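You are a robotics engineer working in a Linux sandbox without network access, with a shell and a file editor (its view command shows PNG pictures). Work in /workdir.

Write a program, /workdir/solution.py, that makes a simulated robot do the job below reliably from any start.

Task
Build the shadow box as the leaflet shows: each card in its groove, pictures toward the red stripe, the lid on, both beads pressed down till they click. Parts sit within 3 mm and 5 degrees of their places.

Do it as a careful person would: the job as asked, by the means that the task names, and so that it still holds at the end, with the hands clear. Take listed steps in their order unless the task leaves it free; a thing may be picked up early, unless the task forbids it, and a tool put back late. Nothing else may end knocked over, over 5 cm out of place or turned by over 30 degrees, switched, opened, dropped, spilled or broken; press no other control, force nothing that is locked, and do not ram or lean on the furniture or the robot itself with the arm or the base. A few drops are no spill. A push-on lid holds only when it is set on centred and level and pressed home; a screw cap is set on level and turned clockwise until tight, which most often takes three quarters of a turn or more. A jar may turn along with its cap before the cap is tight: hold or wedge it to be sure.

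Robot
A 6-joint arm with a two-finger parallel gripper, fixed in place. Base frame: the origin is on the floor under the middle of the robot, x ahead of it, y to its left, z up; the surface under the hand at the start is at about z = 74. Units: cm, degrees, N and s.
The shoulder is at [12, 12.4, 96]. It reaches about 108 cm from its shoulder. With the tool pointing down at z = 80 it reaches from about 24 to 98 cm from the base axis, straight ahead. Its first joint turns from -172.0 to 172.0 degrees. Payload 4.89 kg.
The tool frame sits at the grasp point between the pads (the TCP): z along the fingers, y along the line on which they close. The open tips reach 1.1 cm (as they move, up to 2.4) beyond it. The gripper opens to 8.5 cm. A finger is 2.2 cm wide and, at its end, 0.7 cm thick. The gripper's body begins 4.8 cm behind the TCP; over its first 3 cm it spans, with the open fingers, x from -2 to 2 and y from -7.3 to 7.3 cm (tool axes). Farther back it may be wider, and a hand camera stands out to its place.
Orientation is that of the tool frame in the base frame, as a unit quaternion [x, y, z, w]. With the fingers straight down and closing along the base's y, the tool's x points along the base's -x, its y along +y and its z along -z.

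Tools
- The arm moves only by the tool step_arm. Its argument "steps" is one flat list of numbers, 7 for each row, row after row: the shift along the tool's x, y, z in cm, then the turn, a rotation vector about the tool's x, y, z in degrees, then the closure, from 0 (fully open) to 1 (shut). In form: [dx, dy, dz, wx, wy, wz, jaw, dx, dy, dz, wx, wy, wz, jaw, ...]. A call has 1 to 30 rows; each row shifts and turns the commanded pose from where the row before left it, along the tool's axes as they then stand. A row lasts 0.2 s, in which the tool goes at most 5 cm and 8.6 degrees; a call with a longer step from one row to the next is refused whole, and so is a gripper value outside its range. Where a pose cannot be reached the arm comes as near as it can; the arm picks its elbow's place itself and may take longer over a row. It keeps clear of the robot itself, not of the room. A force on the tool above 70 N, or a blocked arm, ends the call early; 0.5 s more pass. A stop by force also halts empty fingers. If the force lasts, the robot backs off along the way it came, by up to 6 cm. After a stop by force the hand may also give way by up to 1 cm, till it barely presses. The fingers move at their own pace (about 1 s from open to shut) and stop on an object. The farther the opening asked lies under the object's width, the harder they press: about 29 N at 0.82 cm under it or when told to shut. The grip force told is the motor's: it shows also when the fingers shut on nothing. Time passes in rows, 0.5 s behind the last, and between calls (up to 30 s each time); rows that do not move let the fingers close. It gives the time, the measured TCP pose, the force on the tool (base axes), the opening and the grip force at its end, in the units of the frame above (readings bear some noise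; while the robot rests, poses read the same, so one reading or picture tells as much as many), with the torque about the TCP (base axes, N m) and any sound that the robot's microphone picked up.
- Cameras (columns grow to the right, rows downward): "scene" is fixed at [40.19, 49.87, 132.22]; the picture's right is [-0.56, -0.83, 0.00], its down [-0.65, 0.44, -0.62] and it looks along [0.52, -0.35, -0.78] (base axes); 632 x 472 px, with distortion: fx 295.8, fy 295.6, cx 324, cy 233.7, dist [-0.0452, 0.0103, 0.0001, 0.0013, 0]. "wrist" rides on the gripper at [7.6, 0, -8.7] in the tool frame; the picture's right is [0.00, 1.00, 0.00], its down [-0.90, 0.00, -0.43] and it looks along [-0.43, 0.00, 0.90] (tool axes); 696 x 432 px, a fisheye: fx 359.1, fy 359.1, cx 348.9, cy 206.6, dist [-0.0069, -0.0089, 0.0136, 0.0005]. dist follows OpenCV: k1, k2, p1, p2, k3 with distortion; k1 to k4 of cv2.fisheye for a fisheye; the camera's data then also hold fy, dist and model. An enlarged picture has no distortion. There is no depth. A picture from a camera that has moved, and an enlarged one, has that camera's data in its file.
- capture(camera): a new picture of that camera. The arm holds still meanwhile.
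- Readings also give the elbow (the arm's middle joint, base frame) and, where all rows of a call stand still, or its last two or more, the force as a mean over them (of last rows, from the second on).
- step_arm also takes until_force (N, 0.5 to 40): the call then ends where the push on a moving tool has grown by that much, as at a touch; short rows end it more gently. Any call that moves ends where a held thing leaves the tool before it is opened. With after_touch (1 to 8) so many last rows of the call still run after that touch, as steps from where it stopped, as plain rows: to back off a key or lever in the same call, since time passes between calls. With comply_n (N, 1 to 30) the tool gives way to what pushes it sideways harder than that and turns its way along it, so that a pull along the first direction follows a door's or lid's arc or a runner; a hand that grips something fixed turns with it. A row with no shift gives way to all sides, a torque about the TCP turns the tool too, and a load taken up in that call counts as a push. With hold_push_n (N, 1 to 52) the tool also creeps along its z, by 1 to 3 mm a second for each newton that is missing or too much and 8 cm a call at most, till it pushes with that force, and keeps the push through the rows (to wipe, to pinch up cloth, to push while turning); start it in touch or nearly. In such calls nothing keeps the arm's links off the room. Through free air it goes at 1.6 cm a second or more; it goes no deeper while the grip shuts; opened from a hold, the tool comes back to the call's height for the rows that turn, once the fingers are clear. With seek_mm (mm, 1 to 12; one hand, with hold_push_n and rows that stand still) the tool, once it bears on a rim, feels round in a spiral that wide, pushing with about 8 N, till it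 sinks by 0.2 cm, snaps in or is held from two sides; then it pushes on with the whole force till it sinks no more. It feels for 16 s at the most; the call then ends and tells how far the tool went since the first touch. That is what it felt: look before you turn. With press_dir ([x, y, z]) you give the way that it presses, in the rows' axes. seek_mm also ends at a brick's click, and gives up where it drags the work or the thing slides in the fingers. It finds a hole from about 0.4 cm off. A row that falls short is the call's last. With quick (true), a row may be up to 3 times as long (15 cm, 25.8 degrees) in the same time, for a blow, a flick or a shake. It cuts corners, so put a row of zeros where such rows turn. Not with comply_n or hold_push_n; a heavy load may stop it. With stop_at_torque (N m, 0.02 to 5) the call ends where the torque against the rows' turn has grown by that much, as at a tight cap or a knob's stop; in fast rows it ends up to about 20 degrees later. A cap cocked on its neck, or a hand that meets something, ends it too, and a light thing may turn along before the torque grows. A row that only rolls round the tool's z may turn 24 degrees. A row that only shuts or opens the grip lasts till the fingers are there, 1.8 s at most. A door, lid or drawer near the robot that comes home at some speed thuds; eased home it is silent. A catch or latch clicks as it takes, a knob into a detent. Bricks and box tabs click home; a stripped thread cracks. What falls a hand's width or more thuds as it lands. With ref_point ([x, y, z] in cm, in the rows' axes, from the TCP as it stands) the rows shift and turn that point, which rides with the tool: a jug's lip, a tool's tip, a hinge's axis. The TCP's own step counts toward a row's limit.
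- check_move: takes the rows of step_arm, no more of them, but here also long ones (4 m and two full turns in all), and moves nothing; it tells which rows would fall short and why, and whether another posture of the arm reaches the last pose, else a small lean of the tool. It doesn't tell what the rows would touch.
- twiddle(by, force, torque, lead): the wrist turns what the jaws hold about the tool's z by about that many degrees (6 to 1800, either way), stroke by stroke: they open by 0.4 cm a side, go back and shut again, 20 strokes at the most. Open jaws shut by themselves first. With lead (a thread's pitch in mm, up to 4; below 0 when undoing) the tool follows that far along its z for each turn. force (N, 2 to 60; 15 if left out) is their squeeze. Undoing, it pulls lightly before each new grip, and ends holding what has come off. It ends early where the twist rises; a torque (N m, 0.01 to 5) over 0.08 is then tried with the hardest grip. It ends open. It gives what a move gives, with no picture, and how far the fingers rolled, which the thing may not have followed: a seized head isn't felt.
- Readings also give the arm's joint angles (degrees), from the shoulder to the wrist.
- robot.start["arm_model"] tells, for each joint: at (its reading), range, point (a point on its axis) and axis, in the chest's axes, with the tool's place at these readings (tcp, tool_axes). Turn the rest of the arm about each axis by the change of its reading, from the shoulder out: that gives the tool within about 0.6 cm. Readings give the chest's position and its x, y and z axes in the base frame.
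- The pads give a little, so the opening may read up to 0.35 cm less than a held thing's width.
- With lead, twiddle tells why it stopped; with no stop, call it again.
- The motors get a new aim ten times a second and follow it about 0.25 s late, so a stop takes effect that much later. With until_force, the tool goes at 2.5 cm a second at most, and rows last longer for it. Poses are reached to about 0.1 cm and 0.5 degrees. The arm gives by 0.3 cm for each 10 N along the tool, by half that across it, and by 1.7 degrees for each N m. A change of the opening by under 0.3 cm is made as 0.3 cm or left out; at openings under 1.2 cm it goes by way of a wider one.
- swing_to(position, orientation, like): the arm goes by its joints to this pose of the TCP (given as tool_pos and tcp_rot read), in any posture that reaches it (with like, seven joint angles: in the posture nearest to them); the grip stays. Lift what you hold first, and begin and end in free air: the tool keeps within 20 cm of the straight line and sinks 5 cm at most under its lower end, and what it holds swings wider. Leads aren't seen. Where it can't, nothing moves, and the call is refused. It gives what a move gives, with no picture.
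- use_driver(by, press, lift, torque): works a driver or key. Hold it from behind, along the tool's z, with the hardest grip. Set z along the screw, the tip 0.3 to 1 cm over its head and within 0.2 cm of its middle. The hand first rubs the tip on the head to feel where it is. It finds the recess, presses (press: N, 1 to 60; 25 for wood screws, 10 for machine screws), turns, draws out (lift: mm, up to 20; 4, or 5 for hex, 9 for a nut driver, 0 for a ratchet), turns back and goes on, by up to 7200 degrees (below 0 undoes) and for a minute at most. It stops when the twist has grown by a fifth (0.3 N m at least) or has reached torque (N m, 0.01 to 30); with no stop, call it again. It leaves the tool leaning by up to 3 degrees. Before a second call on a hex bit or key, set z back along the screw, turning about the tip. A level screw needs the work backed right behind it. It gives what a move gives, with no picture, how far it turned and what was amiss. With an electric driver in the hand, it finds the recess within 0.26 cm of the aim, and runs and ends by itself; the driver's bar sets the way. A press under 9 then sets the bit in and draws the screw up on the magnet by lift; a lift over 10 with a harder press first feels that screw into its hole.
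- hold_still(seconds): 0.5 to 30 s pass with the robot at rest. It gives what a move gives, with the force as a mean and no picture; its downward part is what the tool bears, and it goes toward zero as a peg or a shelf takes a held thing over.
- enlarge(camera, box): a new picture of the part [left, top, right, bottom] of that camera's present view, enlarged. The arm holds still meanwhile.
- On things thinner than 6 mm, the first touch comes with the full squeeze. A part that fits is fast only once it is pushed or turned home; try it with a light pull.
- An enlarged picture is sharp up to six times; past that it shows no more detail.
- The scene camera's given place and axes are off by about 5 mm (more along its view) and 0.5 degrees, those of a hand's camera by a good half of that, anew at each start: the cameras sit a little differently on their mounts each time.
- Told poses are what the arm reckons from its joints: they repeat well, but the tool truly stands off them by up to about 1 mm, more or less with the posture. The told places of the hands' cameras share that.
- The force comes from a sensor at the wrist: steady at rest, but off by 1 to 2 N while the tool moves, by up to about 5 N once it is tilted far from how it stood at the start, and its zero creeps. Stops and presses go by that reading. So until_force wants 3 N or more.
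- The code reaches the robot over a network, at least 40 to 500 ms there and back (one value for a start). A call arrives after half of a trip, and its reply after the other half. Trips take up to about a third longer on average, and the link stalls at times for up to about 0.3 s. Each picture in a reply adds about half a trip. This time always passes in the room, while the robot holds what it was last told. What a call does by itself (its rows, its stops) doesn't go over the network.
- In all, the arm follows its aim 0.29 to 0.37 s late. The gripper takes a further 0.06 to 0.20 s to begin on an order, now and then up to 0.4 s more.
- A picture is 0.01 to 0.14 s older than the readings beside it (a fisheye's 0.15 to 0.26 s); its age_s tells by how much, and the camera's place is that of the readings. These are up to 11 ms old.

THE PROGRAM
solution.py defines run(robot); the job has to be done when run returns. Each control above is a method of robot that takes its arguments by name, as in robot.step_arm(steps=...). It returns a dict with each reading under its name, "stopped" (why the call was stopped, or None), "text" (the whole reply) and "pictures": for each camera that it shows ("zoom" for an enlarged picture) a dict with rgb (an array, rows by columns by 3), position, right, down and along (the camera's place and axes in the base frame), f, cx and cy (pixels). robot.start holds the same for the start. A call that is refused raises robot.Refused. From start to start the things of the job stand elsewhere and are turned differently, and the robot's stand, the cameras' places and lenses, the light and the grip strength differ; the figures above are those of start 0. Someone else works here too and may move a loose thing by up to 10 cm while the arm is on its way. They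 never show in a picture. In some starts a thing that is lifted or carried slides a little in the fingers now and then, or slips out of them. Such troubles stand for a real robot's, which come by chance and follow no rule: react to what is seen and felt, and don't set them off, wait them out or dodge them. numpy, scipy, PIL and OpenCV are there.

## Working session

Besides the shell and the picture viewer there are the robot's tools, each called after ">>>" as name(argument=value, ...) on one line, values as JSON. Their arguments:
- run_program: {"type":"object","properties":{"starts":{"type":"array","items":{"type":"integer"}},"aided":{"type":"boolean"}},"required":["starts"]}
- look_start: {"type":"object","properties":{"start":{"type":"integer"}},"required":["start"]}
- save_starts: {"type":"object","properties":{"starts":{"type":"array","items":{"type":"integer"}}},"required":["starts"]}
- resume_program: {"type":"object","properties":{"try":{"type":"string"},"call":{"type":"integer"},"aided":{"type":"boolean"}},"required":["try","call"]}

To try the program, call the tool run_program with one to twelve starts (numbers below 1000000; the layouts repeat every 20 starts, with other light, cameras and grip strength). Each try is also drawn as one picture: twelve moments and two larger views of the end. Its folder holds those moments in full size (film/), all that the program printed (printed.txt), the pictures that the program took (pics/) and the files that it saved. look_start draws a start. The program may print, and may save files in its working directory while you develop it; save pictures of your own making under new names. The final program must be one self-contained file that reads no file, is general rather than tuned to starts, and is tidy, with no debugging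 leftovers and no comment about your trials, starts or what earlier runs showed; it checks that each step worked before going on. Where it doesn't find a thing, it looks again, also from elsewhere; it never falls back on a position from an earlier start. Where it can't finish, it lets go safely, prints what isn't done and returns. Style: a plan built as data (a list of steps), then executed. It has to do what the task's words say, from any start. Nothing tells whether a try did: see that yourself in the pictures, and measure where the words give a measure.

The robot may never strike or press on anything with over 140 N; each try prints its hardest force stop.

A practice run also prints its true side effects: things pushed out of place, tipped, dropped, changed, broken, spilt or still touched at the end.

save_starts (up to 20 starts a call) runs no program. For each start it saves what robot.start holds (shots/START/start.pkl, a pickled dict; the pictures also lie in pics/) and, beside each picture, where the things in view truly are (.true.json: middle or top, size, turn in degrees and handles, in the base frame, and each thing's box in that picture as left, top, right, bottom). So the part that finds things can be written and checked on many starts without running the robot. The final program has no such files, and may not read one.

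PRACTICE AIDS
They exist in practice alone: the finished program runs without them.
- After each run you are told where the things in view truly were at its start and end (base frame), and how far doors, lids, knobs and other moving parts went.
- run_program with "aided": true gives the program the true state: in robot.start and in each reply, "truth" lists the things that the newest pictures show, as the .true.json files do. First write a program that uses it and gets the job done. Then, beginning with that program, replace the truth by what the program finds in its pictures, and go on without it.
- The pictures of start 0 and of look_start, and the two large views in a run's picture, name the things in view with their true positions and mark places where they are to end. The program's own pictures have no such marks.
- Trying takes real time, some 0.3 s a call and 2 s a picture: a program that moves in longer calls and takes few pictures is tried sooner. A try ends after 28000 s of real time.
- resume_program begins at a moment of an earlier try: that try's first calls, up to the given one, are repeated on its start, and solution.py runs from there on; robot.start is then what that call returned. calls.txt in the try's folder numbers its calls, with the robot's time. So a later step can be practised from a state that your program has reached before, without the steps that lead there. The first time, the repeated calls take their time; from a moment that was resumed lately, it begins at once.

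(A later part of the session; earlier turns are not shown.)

>>> run_program(starts=[40,41,42,43,44,45,46,47,48,49], aided=true)

```text
start 40: the program ran to its end; ended at 1040 s after 459 calls; force stops 0; side effects: none; picture: runs/029_start40/film.png
truly, at the start (base frame, cm): yellow sunset card middle [66.5, 57.0, 80.1], turned -90.0 degrees; purple hill card middle [66.5, 10.0, 80.1], turned -90.0 degrees; red town card middle [57.5, 49.0, 80.1], turned -90.0 degrees; green tree card middle [57.5, 10.0, 80.1], turned -90.0 degrees; blue river card middle [48.5, 46.0, 80.1], turned -90.0 degrees; cream arch card middle [48.5, 10.0, 80.1], turned -90.0 degrees; slotted lid middle [65.2, -10.3, 76.6], turned -160.0 degrees; red end bead middle [63.9, 37.5, 76.1], turned 68.0 degrees; red end bead middle [60.4, 44.4, 76.1], turned -79.0 degrees; grooved case middle [55.0, 28.0, 81.8], turned -90.0 degrees; shadow box leaflet middle [87.2, 22.2, 87.3], turned -90.0 degrees
truly, at the end (base frame, cm): yellow sunset card middle [59.8, 28.1, 81.7], turned -90.0 degrees; purple hill card middle [57.9, 28.1, 81.7], turned -90.0 degrees; red town card middle [56.0, 28.0, 81.7], turned -89.0 degrees; green tree card middle [54.1, 28.1, 81.7], turned -90.0 degrees; blue river card middle [52.2, 27.9, 81.7], turned -90.0 degrees; cream arch card middle [50.3, 27.9, 81.7], turned -89.0 degrees; slotted lid middle [55.1, 28.0, 88.4], turned 91.0 degrees; red end bead middle [55.1, 20.7, 88.5], turned 3.0 degrees; red end bead middle [55.0, 35.3, 88.5], turned 105.0 degrees; grooved case middle [55.1, 28.0, 81.8], turned -90.0 degrees; shadow box project board middle [58.0, 28.0, 75.7], turned -90.0 degrees; shadow box leaflet middle [87.2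, 22.2, 87.3], turned -90.0 degrees
first bead: it slipped out of the fingers
second bead: it slipped out of the fingers
The shadow box is built.

start 41: the program ran to its end; ended at 639 s after 338 calls; force stops 0; side effects: none; picture: runs/029_start41/film.png
truly, at the start (base frame, cm): yellow sunset card middle [71.5, 67.0, 80.1], turned -90.0 degrees; purple hill card middle [71.5, 20.0, 80.1], turned -90.0 degrees; red town card middle [62.5, 59.0, 80.1], turned -90.0 degrees; green tree card middle [62.5, 20.0, 80.1], turned -90.0 degrees; blue river card middle [53.5, 56.0, 80.1], turned -90.0 degrees; cream arch card middle [53.5, 20.0, 80.1], turned -90.0 degrees; slotted lid middle [63.1, 0.4, 76.6], turned 176.0 degrees; red end bead middle [71.1, 50.2, 76.1], turned 83.0 degrees; red end bead middle [48.9, 50.6, 75.0], turned -86.0 degrees; grooved case middle [60.0, 38.0, 81.8], turned -90.0 degrees; shadow box project board middle [63.0, 38.0, 75.7], turned -90.0 degrees; shadow box leaflet middle [87.8, 44.6, 87.3], turned -87.0 degrees
truly, at the end (base frame, cm): yellow sunset card middle [64.9, 37.8, 81.7], turned -91.0 degrees; purple hill card middle [62.9, 37.8, 81.7], turned -91.0 degrees; red town card middle [61.0, 37.8, 81.7], turned -91.0 degrees; green tree card middle [59.1, 37.8, 81.7], turned -91.0 degrees; blue river card middle [57.2, 37.9, 81.7], turned -91.0 degrees; cream arch card middle [55.4, 37.9, 81.7], turned -90.0 degrees; slotted lid middle [60.1, 38.0, 88.4], turned -91.0 degrees; red end bead middle [60.2, 45.2, 88.5], turned -172.0 degrees; red end bead middle [60.0, 30.6, 88.5], turned -22.0 degrees; grooved case middle [60.1, 37.9, 81.8], turned -91.0 degrees; shadow box project board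 middle [63.0, 38.0, 75.7], turned -90.0 degrees; shadow box leaflet middle [87.8, 44.6, 87.3], turned -87.0 degrees
The shadow box is built.

start 42: the program ran to its end; ended at 777 s after 385 calls; force stops 0; side effects: none; picture: runs/029_start42/film.png
truly, at the start (base frame, cm): yellow sunset card middle [71.5, 57.0, 80.1], turned -90.0 degrees; purple hill card middle [71.5, 10.0, 80.1], turned -90.0 degrees; red town card middle [62.5, 49.0, 80.1], turned -90.0 degrees; green tree card middle [62.5, 10.0, 80.1], turned -90.0 degrees; blue river card middle [53.5, 46.0, 80.1], turned -90.0 degrees; cream arch card middle [53.5, 10.0, 80.1], turned -90.0 degrees; slotted lid middle [71.1, -8.5, 76.6], turned 157.0 degrees; red end bead middle [44.0, 38.1, 74.9], turned 87.0 degrees; red end bead middle [70.7, 44.4, 76.1], turned 163.0 degrees; grooved case middle [60.0, 28.0, 81.8], turned -90.0 degrees; shadow box project board middle [63.0, 28.0, 75.7], turned -90.0 degrees
truly, at the end (base frame, cm): yellow sunset card middle [64.8, 27.9, 81.7], turned -90.0 degrees; purple hill card middle [62.8, 28.0, 81.7], turned -90.0 degrees; red town card middle [60.9, 28.0, 81.7], turned -90.0 degrees; green tree card middle [59.0, 28.0, 81.7], turned -90.0 degrees; blue river card middle [57.1, 28.0, 81.7], turned -90.0 degrees; cream arch card middle [55.2, 27.9, 81.7], turned -90.0 degrees; slotted lid middle [60.0, 27.9, 88.4], turned 90.0 degrees; red end bead middle [60.0, 20.7, 88.5], turned -171.0 degrees; red end bead middle [60.0, 35.3, 88.5], turned -17.0 degrees; grooved case middle [60.0, 28.0, 81.8], turned -90.0 degrees; shadow box project board middle [63.0, 28.0, 75.7], turned -90.0 degrees; shadow box leaflet middle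 [90.6, 35.9, 87.3], turned -86.0 degrees
The shadow box is built.

start 43: the program ran to its end; ended at 1192 s after 567 calls; force stops 0; side effects: none; picture: runs/029_start43/film.png
truly, at the start (base frame, cm): yellow sunset card middle [66.5, 57.0, 80.1], turned -90.0 degrees; purple hill card middle [66.5, 10.0, 80.1], turned -90.0 degrees; red town card middle [57.5, 49.0, 80.1], turned -90.0 degrees; green tree card middle [57.5, 10.0, 80.1], turned -90.0 degrees; blue river card middle [48.5, 46.0, 80.1], turned -90.0 degrees; cream arch card middle [48.5, 10.0, 80.1], turned -90.0 degrees; slotted lid middle [59.0, -16.1, 76.5], turned -107.0 degrees; red end bead middle [66.3, 33.2, 76.1], turned 81.0 degrees; grooved case middle [55.0, 28.0, 81.8], turned -90.0 degrees; shadow box project board middle [58.0, 28.0, 75.7], turned -90.0 degrees; shadow box leaflet middle [84.3, 24.8, 87.3], turned -96.0 degrees
truly, at the end (base frame, cm): yellow sunset card middle [59.9, 27.1, 81.7], turned -89.0 degrees; purple hill card middle [57.9, 27.1, 81.7], turned -89.0 degrees; red town card middle [56.0, 27.1, 81.7], turned -89.0 degrees; green tree card middle [54.1, 27.0, 81.7], turned -89.0 degrees; blue river card middle [52.2, 27.0, 81.7], turned -89.0 degrees; cream arch card middle [50.3, 27.0, 81.7], turned -89.0 degrees; slotted lid middle [55.1, 27.0, 88.4], turned -89.0 degrees; red end bead middle [55.2, 19.8, 88.5], turned 91.0 degrees; red end bead middle [55.0, 34.4, 88.5], turned -143.0 degrees; grooved case middle [55.1, 27.1, 81.8], turned -89.0 degrees; shadow box project board middle [58.0, 28.0, 75.7], turned -90.0 degrees; shadow box leaflet middle [84.3, 24.8, 87.3], turned -96.0 degrees
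purple hill card: it doesn't go into its place
lid: the fingers missed it
The shadow box is built.

start 44: the program ran to its end; ended at 895 s after 368 calls; force stops 0; side effects: none; picture: runs/029_start44/film.png
truly, at the start (base frame, cm): yellow sunset card middle [76.5, 37.0, 80.1], turned -90.0 degrees; purple hill card middle [76.5, -10.0, 80.1], turned -90.0 degrees; red town card middle [67.5, 29.0, 80.1], turned -90.0 degrees; green tree card middle [67.5, -10.0, 80.1], turned -90.0 degrees; blue river card middle [58.5, 26.0, 80.1], turned -90.0 degrees; cream arch card middle [58.5, -10.0, 80.1], turned -90.0 degrees; slotted lid middle [75.1, -34.7, 76.6], turned 12.0 degrees; red end bead middle [73.1, 37.3, 76.1], turned 114.0 degrees; red end bead middle [82.9, 40.3, 75.0], turned -53.0 degrees; grooved case middle [65.0, 8.0, 81.8], turned -90.0 degrees
truly, at the end (base frame, cm): yellow sunset card middle [69.8, 7.9, 81.7], turned -90.0 degrees; purple hill card middle [67.8, 7.9, 81.7], turned -90.0 degrees; red town card middle [65.9, 8.0, 81.7], turned -90.0 degrees; green tree card middle [64.0, 8.0, 81.7], turned -90.0 degrees; blue river card middle [62.1, 7.9, 81.7], turned -90.0 degrees; cream arch card middle [60.4, 7.9, 81.7], turned -90.0 degrees; slotted lid middle [65.1, 8.0, 88.4], turned -90.0 degrees; red end bead middle [65.1, 15.3, 88.5], turned -70.0 degrees; red end bead middle [65.0, 0.7, 88.5], turned 49.0 degrees; grooved case middle [65.0, 8.0, 81.8], turned -90.0 degrees; shadow box project board middle [68.0, 8.0, 75.7], turned -90.0 degrees; shadow box leaflet middle [96.4, 0.3, 87.3], turned -93.0 degrees
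The shadow box is built.

start 45: the program ran to its end; ended at 718 s after 349 calls; force stops 0; side effects: none; picture: runs/029_start45/film.png
truly, at the start (base frame, cm): yellow sunset card middle [66.5, 67.0, 80.1], turned -90.0 degrees; purple hill card middle [66.5, 20.0, 80.1], turned -90.0 degrees; red town card middle [57.5, 59.0, 80.1], turned -90.0 degrees; green tree card middle [57.5, 20.0, 80.1], turned -90.0 degrees; blue river card middle [48.5, 56.0, 80.1], turned -90.0 degrees; cream arch card middle [48.5, 20.0, 80.1], turned -90.0 degrees; slotted lid middle [65.7, -4.2, 76.6], turned 111.0 degrees; red end bead middle [61.3, 58.1, 76.1], turned 160.0 degrees; red end bead middle [39.2, 67.8, 74.9], turned 83.0 degrees
truly, at the end (base frame, cm): yellow sunset card middle [59.8, 38.0, 81.7], turned -90.0 degrees; purple hill card middle [57.8, 38.0, 81.7], turned -90.0 degrees; red town card middle [55.9, 38.1, 81.7], turned -90.0 degrees; green tree card middle [54.0, 38.0, 81.7], turned -90.0 degrees; blue river card middle [52.1, 37.9, 81.7], turned -90.0 degrees; cream arch card middle [50.3, 37.9, 81.7], turned -90.0 degrees; slotted lid middle [55.1, 38.0, 88.4], turned -90.0 degrees; red end bead middle [55.0, 30.7, 88.5], turned -19.0 degrees; red end bead middle [55.0, 45.3, 88.5], turned -7.0 degrees; grooved case middle [55.0, 38.0, 81.8], turned -90.0 degrees; shadow box project board middle [58.0, 38.0, 75.7], turned -90.0 degrees; shadow box leaflet middle [85.4, 45.0, 87.3], turned -93.0 degrees
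The shadow box is built.

start 46: the program ran to its end; ended at 832 s after 427 calls; force stops 0; side effects: none; picture: runs/029_start46/film.png
truly, at the start (base frame, cm): yellow sunset card middle [66.5, 52.0, 80.1], turned -90.0 degrees; purple hill card middle [66.5, 5.0, 80.1], turned -90.0 degrees; red town card middle [57.5, 44.0, 80.1], turned -90.0 degrees; green tree card middle [57.5, 5.0, 80.1], turned -90.0 degrees; blue river card middle [48.5, 41.0, 80.1], turned -90.0 degrees; cream arch card middle [48.5, 5.0, 80.1], turned -90.0 degrees; slotted lid middle [57.1, -11.1, 76.6], turned -17.0 degrees; red end bead middle [63.2, 37.3, 76.1], turned -140.0 degrees; red end bead middle [52.4, 47.4, 76.1], turned 151.0 degrees; grooved case middle [55.0, 23.0, 81.8], turned -90.0 degrees; shadow box project board middle [58.0, 23.0, 75.7], turned -90.0 degrees
truly, at the end (base frame, cm): yellow sunset card middle [59.8, 22.9, 81.7], turned -90.0 degrees; purple hill card middle [57.9, 22.9, 81.7], turned -90.0 degrees; red town card middle [55.9, 23.0, 81.7], turned -90.0 degrees; green tree card middle [54.0, 22.9, 81.7], turned -90.0 degrees; blue river card middle [52.1, 22.9, 81.7], turned -90.0 degrees; cream arch card middle [50.2, 22.9, 81.7], turned -90.0 degrees; slotted lid middle [55.0, 22.9, 88.4], turned 90.0 degrees; red end bead middle [55.0, 15.7, 88.5], turned -141.0 degrees; red end bead middle [55.0, 30.3, 88.5], turned -33.0 degrees; grooved case middle [55.0, 23.0, 81.8], turned -90.0 degrees; shadow box project board middle [58.0, 23.0, 75.7], turned -90.0 degrees; shadow box leaflet middle [85.1, 28.7, 87.3], turned -87.0 degrees
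first bead: it has slid too far in the fingers
first bead: the hand can't get there
The shadow box is built.

start 47: the program ran to its end; ended at 669 s after 352 calls; force stops 0; side effects: none; picture: runs/029_start47/film.png
truly, at the start (base frame, cm): yellow sunset card middle [66.5, 57.0, 80.1], turned -90.0 degrees; purple hill card middle [66.5, 10.0, 80.1], turned -90.0 degrees; red town card middle [57.5, 49.0, 80.1], turned -90.0 degrees; green tree card middle [57.5, 10.0, 80.1], turned -90.0 degrees; blue river card middle [48.5, 46.0, 80.1], turned -90.0 degrees; cream arch card middle [48.5, 10.0, 80.1], turned -90.0 degrees; slotted lid middle [60.5, -14.1, 76.6], turned -56.0 degrees; red end bead middle [54.3, 56.3, 76.1], turned 60.0 degrees; grooved case middle [55.0, 28.0, 81.8], turned -90.0 degrees; shadow box project board middle [58.0, 28.0, 75.7], turned -90.0 degrees
truly, at the end (base frame, cm): yellow sunset card middle [59.8, 28.0, 81.7], turned -90.0 degrees; purple hill card middle [57.8, 28.0, 81.7], turned -90.0 degrees; red town card middle [55.9, 28.0, 81.7], turned -90.0 degrees; green tree card middle [54.0, 28.0, 81.7], turned -90.0 degrees; blue river card middle [52.1, 28.1, 81.7], turned -90.0 degrees; cream arch card middle [50.2, 27.9, 81.7], turned -90.0 degrees; slotted lid middle [54.9, 28.0, 88.4], turned -90.0 degrees; red end bead middle [55.0, 35.3, 88.5], turned -142.0 degrees; red end bead middle [55.0, 20.7, 88.5], turned 71.0 degrees; grooved case middle [55.0, 28.0, 81.8], turned -90.0 degrees; shadow box project board middle [58.0, 28.0, 75.7], turned -90.0 degrees; shadow box leaflet middle [85.1, 27.5, 87.3], turned -85.0 degrees
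first bead: it isn't where it was
The shadow box is built.

start 48: the program ran to its end; ended at 776 s after 405 calls; force stops 0; side effects: none; picture: runs/029_start48/film.png
truly, at the start (base frame, cm): yellow sunset card middle [76.5, 27.0, 80.1], turned -90.0 degrees; purple hill card middle [76.5, -20.0, 80.1], turned -90.0 degrees; red town card middle [67.5, 19.0, 80.1], turned -90.0 degrees; green tree card middle [67.5, -20.0, 80.1], turned -90.0 degrees; blue river card middle [58.5, 16.0, 80.1], turned -90.0 degrees; cream arch card middle [58.5, -20.0, 80.1], turned -90.0 degrees; slotted lid middle [71.6, -42.9, 76.6], turned 123.0 degrees; red end bead middle [49.0, 2.4, 75.0], turned -94.0 degrees; red end bead middle [73.5, 10.7, 76.1], turned -53.0 degrees; grooved case middle [65.0, -2.0, 81.8], turned -90.0 degrees; shadow box project board middle [68.0, -2.0, 75.7], turned -90.0 degrees
truly, at the end (base frame, cm): yellow sunset card middle [69.8, -2.0, 81.7], turned -90.0 degrees; purple hill card middle [67.8, -2.1, 81.7], turned -90.0 degrees; red town card middle [65.9, -2.0, 81.7], turned -90.0 degrees; green tree card middle [64.1, -2.0, 81.7], turned -90.0 degrees; blue river card middle [62.1, -2.1, 81.7], turned -90.0 degrees; cream arch card middle [60.2, -2.0, 81.7], turned -90.0 degrees; slotted lid middle [64.9, -2.0, 88.4], turned 90.0 degrees; red end bead middle [65.0, -9.3, 88.5], turned 134.0 degrees; red end bead middle [65.0, 5.3, 88.5], turned 108.0 degrees; grooved case middle [65.0, -2.0, 81.8], turned -90.0 degrees; shadow box project board middle [68.0, -2.0, 75.7], turned -90.0 degrees; shadow box leaflet middle [94.2, -3.4, 87.3], turned -96.0 degrees
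The shadow box is built.

start 49: the program ran to its end; ended at 632 s after 357 calls; force stops 0; side effects: none; picture: runs/029_start49/film.png
truly, at the start (base frame, cm): yellow sunset card middle [87.3, -20.9, 80.1], turned -135.0 degrees; purple hill card middle [54.1, -54.1, 80.1], turned -135.0 degrees; red town card middle [75.3, -20.2, 80.1], turned -135.0 degrees; green tree card middle [47.7, -47.7, 80.1], turned -135.0 degrees; blue river card middle [66.8, -15.9, 80.1], turned -135.0 degrees; cream arch card middle [41.4, -41.4, 80.1], turned -135.0 degrees; slotted lid middle [38.0, -61.0, 76.6], turned -45.0 degrees; red end bead middle [83.7, -14.7, 76.1], turned 123.0 degrees; red end bead middle [59.9, -18.9, 76.1], turned -19.0 degrees; grooved case middle [58.7, -33.2, 81.8], turned -135.0 degrees
truly, at the end (base frame, cm): yellow sunset card middle [62.1, -36.6, 81.7], turned -135.0 degrees; purple hill card middle [60.7, -35.2, 81.7], turned -135.0 degrees; red town card middle [59.4, -33.9, 81.7], turned -135.0 degrees; green tree card middle [57.9, -32.6, 81.7], turned -135.0 degrees; blue river card middle [56.6, -31.2, 81.7], turned -135.0 degrees; cream arch card middle [55.3, -29.9, 81.7], turned -135.0 degrees; slotted lid middle [58.6, -33.2, 88.4], turned 45.0 degrees; red end bead middle [63.9, -28.1, 88.5], turned -102.0 degrees; red end bead middle [53.5, -38.4, 88.5], turned -19.0 degrees; grooved case middle [58.7, -33.2, 81.8], turned -135.0 degrees; shadow box project board middle [60.8, -35.4, 75.7], turned -135.0 degrees; shadow box leaflet middle [72.5, -62.7, 87.3], turned -140.0 degrees
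case: the hand was stopped on its way
case: the hand was stopped on its way
case: the hand was stopped on its way
case: the hand was stopped on its way
case: the hand was stopped on its way
case: the hand was stopped on its way
case: the hand was stopped on its way
case: the hand was stopped on its way
The shadow box is built.
```

```bash
cd /workdir && ls && cat show.sh brief.sh res.sh build.sh
```

```text
brief.sh
build.sh
dev
mont.py
old
pics
res.sh
runs
shots
show.sh
solution.py
src
start0
tab.py
#!/bin/bash
# show.sh run from-pattern [n]
awk -v p="$2" '$0~p{f=1} f' /workdir/runs/$1/log.txt | grep -v "^ *\.pic" | sed 's/  */ /g; s/\[ /[/g; s/ \]/]/g; s/-0\. /0 /g; s/-0\.\]/0]/g; s/ 0\. / 0 /g' | cut -c1-${4:-170} | head -${3:-60}
#!/bin/bash
# brief.sh run from-pattern [n]
./show.sh $1 "$2" 5000 200 | grep -E "DROP|=truth|choose_grasp|TROUBLE|<spot|RESULT|>drag|>put_card|>take|Traceback|Error|left the" | grep -v "in tool.*\] 0$" | sed 's/ card//; s/\[call \([0-9]*\)[^]]*\]/@\1/; s/ line [0-9]*//; s/^ *//' | cut -c1-${4:-150} | head -${3:-60}
#!/bin/bash
# res.sh RUN : results of forced-drop runs
for d in runs/$1_*; do echo "== ${d#runs/}"; awk '/DROP|left the tool/{d=1; s=($0~/DROP/)?"DROP " $2:"SLIP"; n=0} d&&/=truth/&&!/in tool/{sub(/^ *=truth */,""); gsub(/  */," "); s=s" "$0; d=0} /TROUBLE/&&!/forced|slipped/{t=$0; sub(/.*TROUBLE /,"",t); sub(/ \[call.*/,"",t); tr=tr"; "t} /Traceback/{print "EXC"} /RESULT/{if(s!=""||tr!="")print s, "->", $NF, tr; s=""; tr=""; d=0}' $d/log.txt | cut -c1-230; done
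#!/bin/bash
cd /workdir; cat src/*.py > dev/sol.py; cp dev/sol.py solution.py
for f in "$@"; do cat dev/$f.py >> solution.py; done
```

```bash
cd /workdir && wc -l src/*.py && cat src/00_head.py src/50_arm.py
```

```text
   85 src/00_head.py
  155 src/10_geometry.py
  124 src/20_models.py
  453 src/30_vision.py
  162 src/50_arm.py
  298 src/55_bench.py
  438 src/60_job.py
 1715 total
"""Builds the shadow box: six cards into their grooves, the lid on, both beads pressed home.

Lengths are in cm, angles in degrees, poses are 4 x 4 matrices. The kit's frame has its origin on the
board under the middle of the case, x away from the red stripe, y to the left and z up. A card's frame
has its origin in the card's middle, x toward its top edge and z out of its picture.
"""
from collections import namedtuple
from contextlib import suppress
from copy import copy
from functools import cached_property, lru_cache
from itertools import dropwhile, islice, permutations, product

import cv2
import numpy as np
from numpy.linalg import inv, norm
from scipy.optimize import least_squares
from scipy.spatial.transform import Rotation

# The leaflet's steps. Grooves count from the back; pegs are left (1) and right (-1).
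PLAN = [
    ("survey", "case"),
    ("insert_card", "yellow sunset card", 0),
    ("insert_card", "purple hill card", 1),
    ("insert_card", "red town card", 2),
    ("insert_card", "green tree card", 3),
    ("insert_card", "blue river card", 4),
    ("insert_card", "cream arch card", 5),
    ("put_lid_on", "lid"),
    ("press_bead_on", "first bead", 1),
    ("press_bead_on", "second bead", -1),
]
ATTEMPTS = 12

# ---------------------------------------------------------------- the kit's and the hand's measures

TABLE_Z = 74.0
BOARD_THICKNESS = 1.05
BOARD = (-9.5, 15.5, -42.0, 42.0)
WORK_LIMIT_BACK, WORK_LIMIT_RIGHT = 43.0, -64.0
CASE_HALF = (6.2, 8.1)
CASE_FLOOR, CASE_TOP = 1.6, 11.8
GROOVE_PITCH = 1.9
PEG_Y, PEG_TOP = 7.3, 13.4
STANDS = [(11.5, 29.0), (11.5, -18.0), (2.5, 21.0), (2.5, -18.0), (-6.5, 18.0), (-6.5, -18.0)]
STAND_HEIGHT = 2.4
CARD_HALF, CARD_THICKNESS = (5.0, 6.4), 0.2
LID_THICKNESS, KNOB_RADIUS, KNOB_TOP = 0.6, 1.1, 3.1
KNOB_PROFILE = [(2.45, 1.08), (2.8, 1.08), (3.1, 0.75)]
LEAFLET_HALF, LEAFLET_DEPTH, LEAFLET_HEIGHT = 21.0, 19.3, 26.5
BEAD_RADIUS = 1.0
BEAD_PROFILE = [(-1.0, 0.8), (-0.71, 0.985), (0.19, 0.995), (0.75, 0.81), (1.02, 0.4), (1.05, 0.02)]

# Looks: the logarithms of red and of blue over green, less those of the board's wood, and how speckled a thing is.
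LID_LOOK, BACK_LOOK, BEAD_REDNESS = (0.15, 0.0, 0.04), (-0.045, 0.1, 0.01), 0.57
CARD_LOOKS = {"yellow sunset card": (0.07, -0.6, 0.08), "purple hill card": (0.17, 0.6, 0.04),
              "red town card": (0.76, 0.11, 0.06), "green tree card": (-0.42, -0.32, 0.16),
              "blue river card": (-0.42, 0.56, 0.04), "cream arch card": (-0.02, 0.06, 0.16)}

# What tells the cards apart: the lines of their windows or prints, as (to the left, above the foot).
WINDOW = [(5.45, 5.4), (5.45, 8.8), (-5.45, 8.8), (-5.45, 5.4)]
CARD_LINES = {
    "yellow sunset card": [[(2.0, 7.7), (1.7, 8.45), (-0.3, 8.45), (-0.6, 7.85), (2.0, 7.7)],
                           [(4.4, 6.95), (4.1, 7.6), (2.1, 7.7), (1.75, 7.0), (4.4, 6.95)],
                           [(5.0, 2.85), (-5.0, 3.1)], [(5.0, 2.1), (-5.0, 2.35)]],
    "purple hill card": [WINDOW, [(5.45, 4.7), (2.75, 6.6), (1.3, 5.4), (0, 4.8), (-1.45, 5.5), (-2.75, 5.0),
                                  (-4.1, 5.8), (-5.45, 5.25)]],
    "red town card": [WINDOW] + [[(5.45 - 1.36 * i, z), (4.77 - 1.36 * i, z + 0.6), (4.09 - 1.36 * i, z)]
                                 for i, z in enumerate((3.65, 4.15, 3.35, 4.65, 3.55, 3.95, 3.15, 3.8))],
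    "green tree card": [WINDOW, [(5.0, 2.35), (4.07, 6.0), (3.15, 2.4), (-3.15, 2.4), (-4.07, 5.2), (-5.0, 2.35)]],
    "blue river card": [WINDOW, [(5.2, 1.5), (1.3, 1.5)], [(0.95, 2.1), (0, 3.8), (-0.95, 2.1)],
                        [(-1.3, 1.5), (-5.2, 1.5)]],
    "cream arch card": [[(5.45 * np.cos(a), 6.2 + 2.6 * np.sin(a)) for a in np.linspace(0, np.pi, 13)],
                        [(5.2, 0.8), (-5.2, 0.8)]],
}

SHOULDER_OFFSET = 12.7
FULL_OPENING, FULL_PUSH = 8.5, 35
TIP, PAD_HALF = 2.4, 1.1
CAMERA_PLACE, CAMERA_PITCH = (7.62, 0.0, -8.68), 25.44


class Trouble(Exception):
    """A step didn't work; it may be tried again."""


# ---------------------------------------------------------------- the arm

class Chain:
    """The arm's joints, to tell beforehand whether and in which posture a path can be followed."""

    def __init__(self, start):
        model = start["arm_model"]
        chest = framed(start["chest axes"], start["chest position"])
        self.used = np.flatnonzero(np.any(model["axis"], axis=1))
        self.rest, self.limits = np.array(model["at"])[self.used], np.array(model["range"])[self.used]
        self.points = carry(chest, np.array(model["point"])[self.used])
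        self.axes = np.array(model["axis"])[self.used] @ chest[:3, :3].T
        self.tool = chest @ framed(model["tool_axes"], model["tcp"])

    def posture(self, joints):
        """The tool's pose, and a point and the direction of each joint's axis."""
        T, points, axes = np.eye(4), [], []
        for point, axis, turn in zip(self.points, self.axes, joints - self.rest):
            points.append(carry(T, point))
            axes.append(T[:3, :3] @ axis)
            T = T @ nudge([*point, *axis * turn]) @ shift(*-point)
        return T @ self.tool, np.array(points), np.array(axes)

    def reach(self, target, joints):
        """The joint angles for a pose near the given ones, or None."""
        for _ in range(8):
            T, points, axes = self.posture(joints)
            error = (step_between(T, target).reshape(2, 3) @ T[:3, :3].T).ravel()
            J = np.vstack([np.radians(np.cross(axes, T[:3, 3] - points)).T, axes.T])
            if np.abs(error).max() < 0.05:
                inside = np.all((joints > self.limits[:, 0] + 4) & (joints < self.limits[:, 1] - 4))
                return joints if inside and np.linalg.svd(J, compute_uv=False)[-1] > 0.06 else None
            joints = joints + np.linalg.solve(J.T @ J + 1e-3 * np.eye(6), J.T @ error)
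        return None

    def follow(self, path, joints):
        """The joint angles along a path, or None where it leaves the reach or whips a joint round."""
        postures = []
        for target in path:
            before, joints = joints, self.reach(target, joints)
            if joints is None or np.abs(joints - before).max() > 25:
                return None
            postures.append(joints)
        return postures

    def wrist_points(self, joints):
        """Points along the forearm and the wrist."""
        points = self.posture(joints)[1][2:]
        return np.concatenate([np.linspace(a, b, 5) for a, b in zip(points, points[1:])])


def line(A, B, stride, turn=7.5):
    """Poses from A (left out) to B on a straight line. The hand twists the way that spares its last joint."""
    def split(T):
        arm = np.degrees(np.arctan2(T[1, 3], T[0, 3]) - np.arcsin(SHOULDER_OFFSET / max(np.hypot(*T[:2, 3]), 20)))
        twist = np.degrees(np.arctan2(T[1, 0] + T[0, 1], T[0, 0] - T[1, 1]))
        return np.r_[T[:3, 3], arm + (twist - arm) % 360, step_between(pointing_down(twist), T)[3:]]

    a, b = split(A), split(B)
    if norm(step_between(A, B)[3:]) < 20:
        b[3] = a[3] + (b[3] - a[3] + 180) % 360 - 180
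    n = int(max(norm((b - a)[:3]) / stride, norm((b - a)[3:]) / turn)) + 1
    return [shift(*v[:3]) @ pointing_down(v[3]) @ nudge([0, 0, 0, *v[4:]]) for v in np.linspace(a, b, n + 1)[1:]]


def route(A, B, height):
    """The three legs of a way from A to B: straight up to the height, across, and straight down."""
    corners = [A] + [shift(z=max(0, height - T[2, 3])) @ T for T in (A, B)] + [B]
    return [[] if np.allclose(P, Q) else line(P, Q, stride) for P, Q, stride in zip(corners, corners[1:], (2, 3, 2))]


class Arm:
    """Moves the tool through poses, works the fingers and takes the pictures."""

    def __init__(self, robot):
        self.robot, self.reading, self.chain = robot, robot.start, Chain(robot.start)
        self.jaw, self.clicked, self.offset = 0.0, False, np.zeros(3)
        self.lens, self.cast = np.zeros(7), np.zeros(3, np.float32)

    @property
    def pose(self):
        axes = Rotation.from_quat(self.reading["tcp_rot"]).as_matrix().T
        return framed(axes, self.reading["tool_pos"] + self.offset)

    @property
    def joints(self):
        return np.array(self.reading["joint angles"])[self.chain.used]

    @property
    def opening(self):
        return self.reading["gripper_width"]

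    @property
    def force(self):
        return np.array(self.reading.get("mean force", self.reading["force"]))

    def follow(self, path, **options):
        """Runs through the poses. Returns whether something in the way stopped the hand."""
        poses = [self.pose] + list(path)
        rows = [[*step_between(A, B), self.jaw] for A, B in zip(poses, poses[1:])]
        for i in range(0, len(rows), 30):
            self.reading = self.robot.step_arm(steps=np.ravel(rows[i:i + 30]).tolist(), **options)
            self.clicked |= "snap" in self.reading["text"]
            if "left the tool" in (self.reading["stopped"] or ""):
                raise Trouble("it slipped out of the fingers")
            if self.reading["stopped"]:
                return True
        return False

    def slide(self, target, stride=1.5, force=None):
        """Goes straight to a pose, or until it meets the force. Returns whether it did."""
        return self.follow(line(self.pose, target, stride), **({"until_force": force} if force else {}))

    def rise(self, by, stride=1.5, force=None):
        return self.slide(shift(z=by) @ self.pose, stride, force)

    def lower(self, by, stride, force):
        return self.rise(-by, stride, force)

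    def settle(self, target, point):
        """Brings the tool to a pose, and then a point of it (tool's frame) exactly to its place."""
        self.slide(target, 1.0)
        for _ in range(3):
            error = carry(target, point) - carry(self.pose, point)
            if norm(error) < 0.025:
                break
            self.slide(shift(*error) @ self.pose)

    def press_till_click(self):
        """Presses down ever harder and eases off again. Returns whether it clicked or bore the full push."""
        for _ in range(8):
            if not self.clicked and self.force[2] < FULL_PUSH:
                self.rise(-0.25, 0.1)
        push = max(self.force[2], 0)
        self.rise(0.025 * push, 0.2)
        return self.clicked or push >= FULL_PUSH

    def open_to(self, opening):
        self.jaw = float(np.clip(1 - opening / FULL_OPENING, 0, 1))
        self.reading = self.robot.step_arm(steps=[0, 0, 0, 0, 0, 0, self.jaw] * 3)

    def look(self, points=None, margin=0.0):
        """A picture of the hand's camera; with points, an enlarged one that takes them in with a margin."""
        self.reading = self.robot.hold_still(seconds=0.5)
        if points is None:
            picture = self.robot.capture(camera="wrist")["pictures"]["wrist"]
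        else:
            whole = View(self.robot.start["pictures"]["wrist"], lens=self.lens)
            whole.told = self.pose @ MOUNT
            uv = whole.pixels(points)
            half = min(np.ptp(uv, axis=0).max() / 2 + 10 + margin * whole.scale(points[0]), whole.size.min() / 2)
            middle = np.clip((uv.min(0) + uv.max(0)) / 2, half, whole.size - half)
            box = [int(v) for v in (*middle - half, *middle + half)]
            picture = self.robot.enlarge(camera="wrist", box=box)["pictures"]["zoom"]
        view = View(picture, self.opening, self.lens, self.cast)
        self.offset = view.tool[:3, 3] - self.reading["tool_pos"]
        return view

    def look_from_room(self):
        return View(self.robot.capture(camera="scene")["pictures"]["scene"])
```

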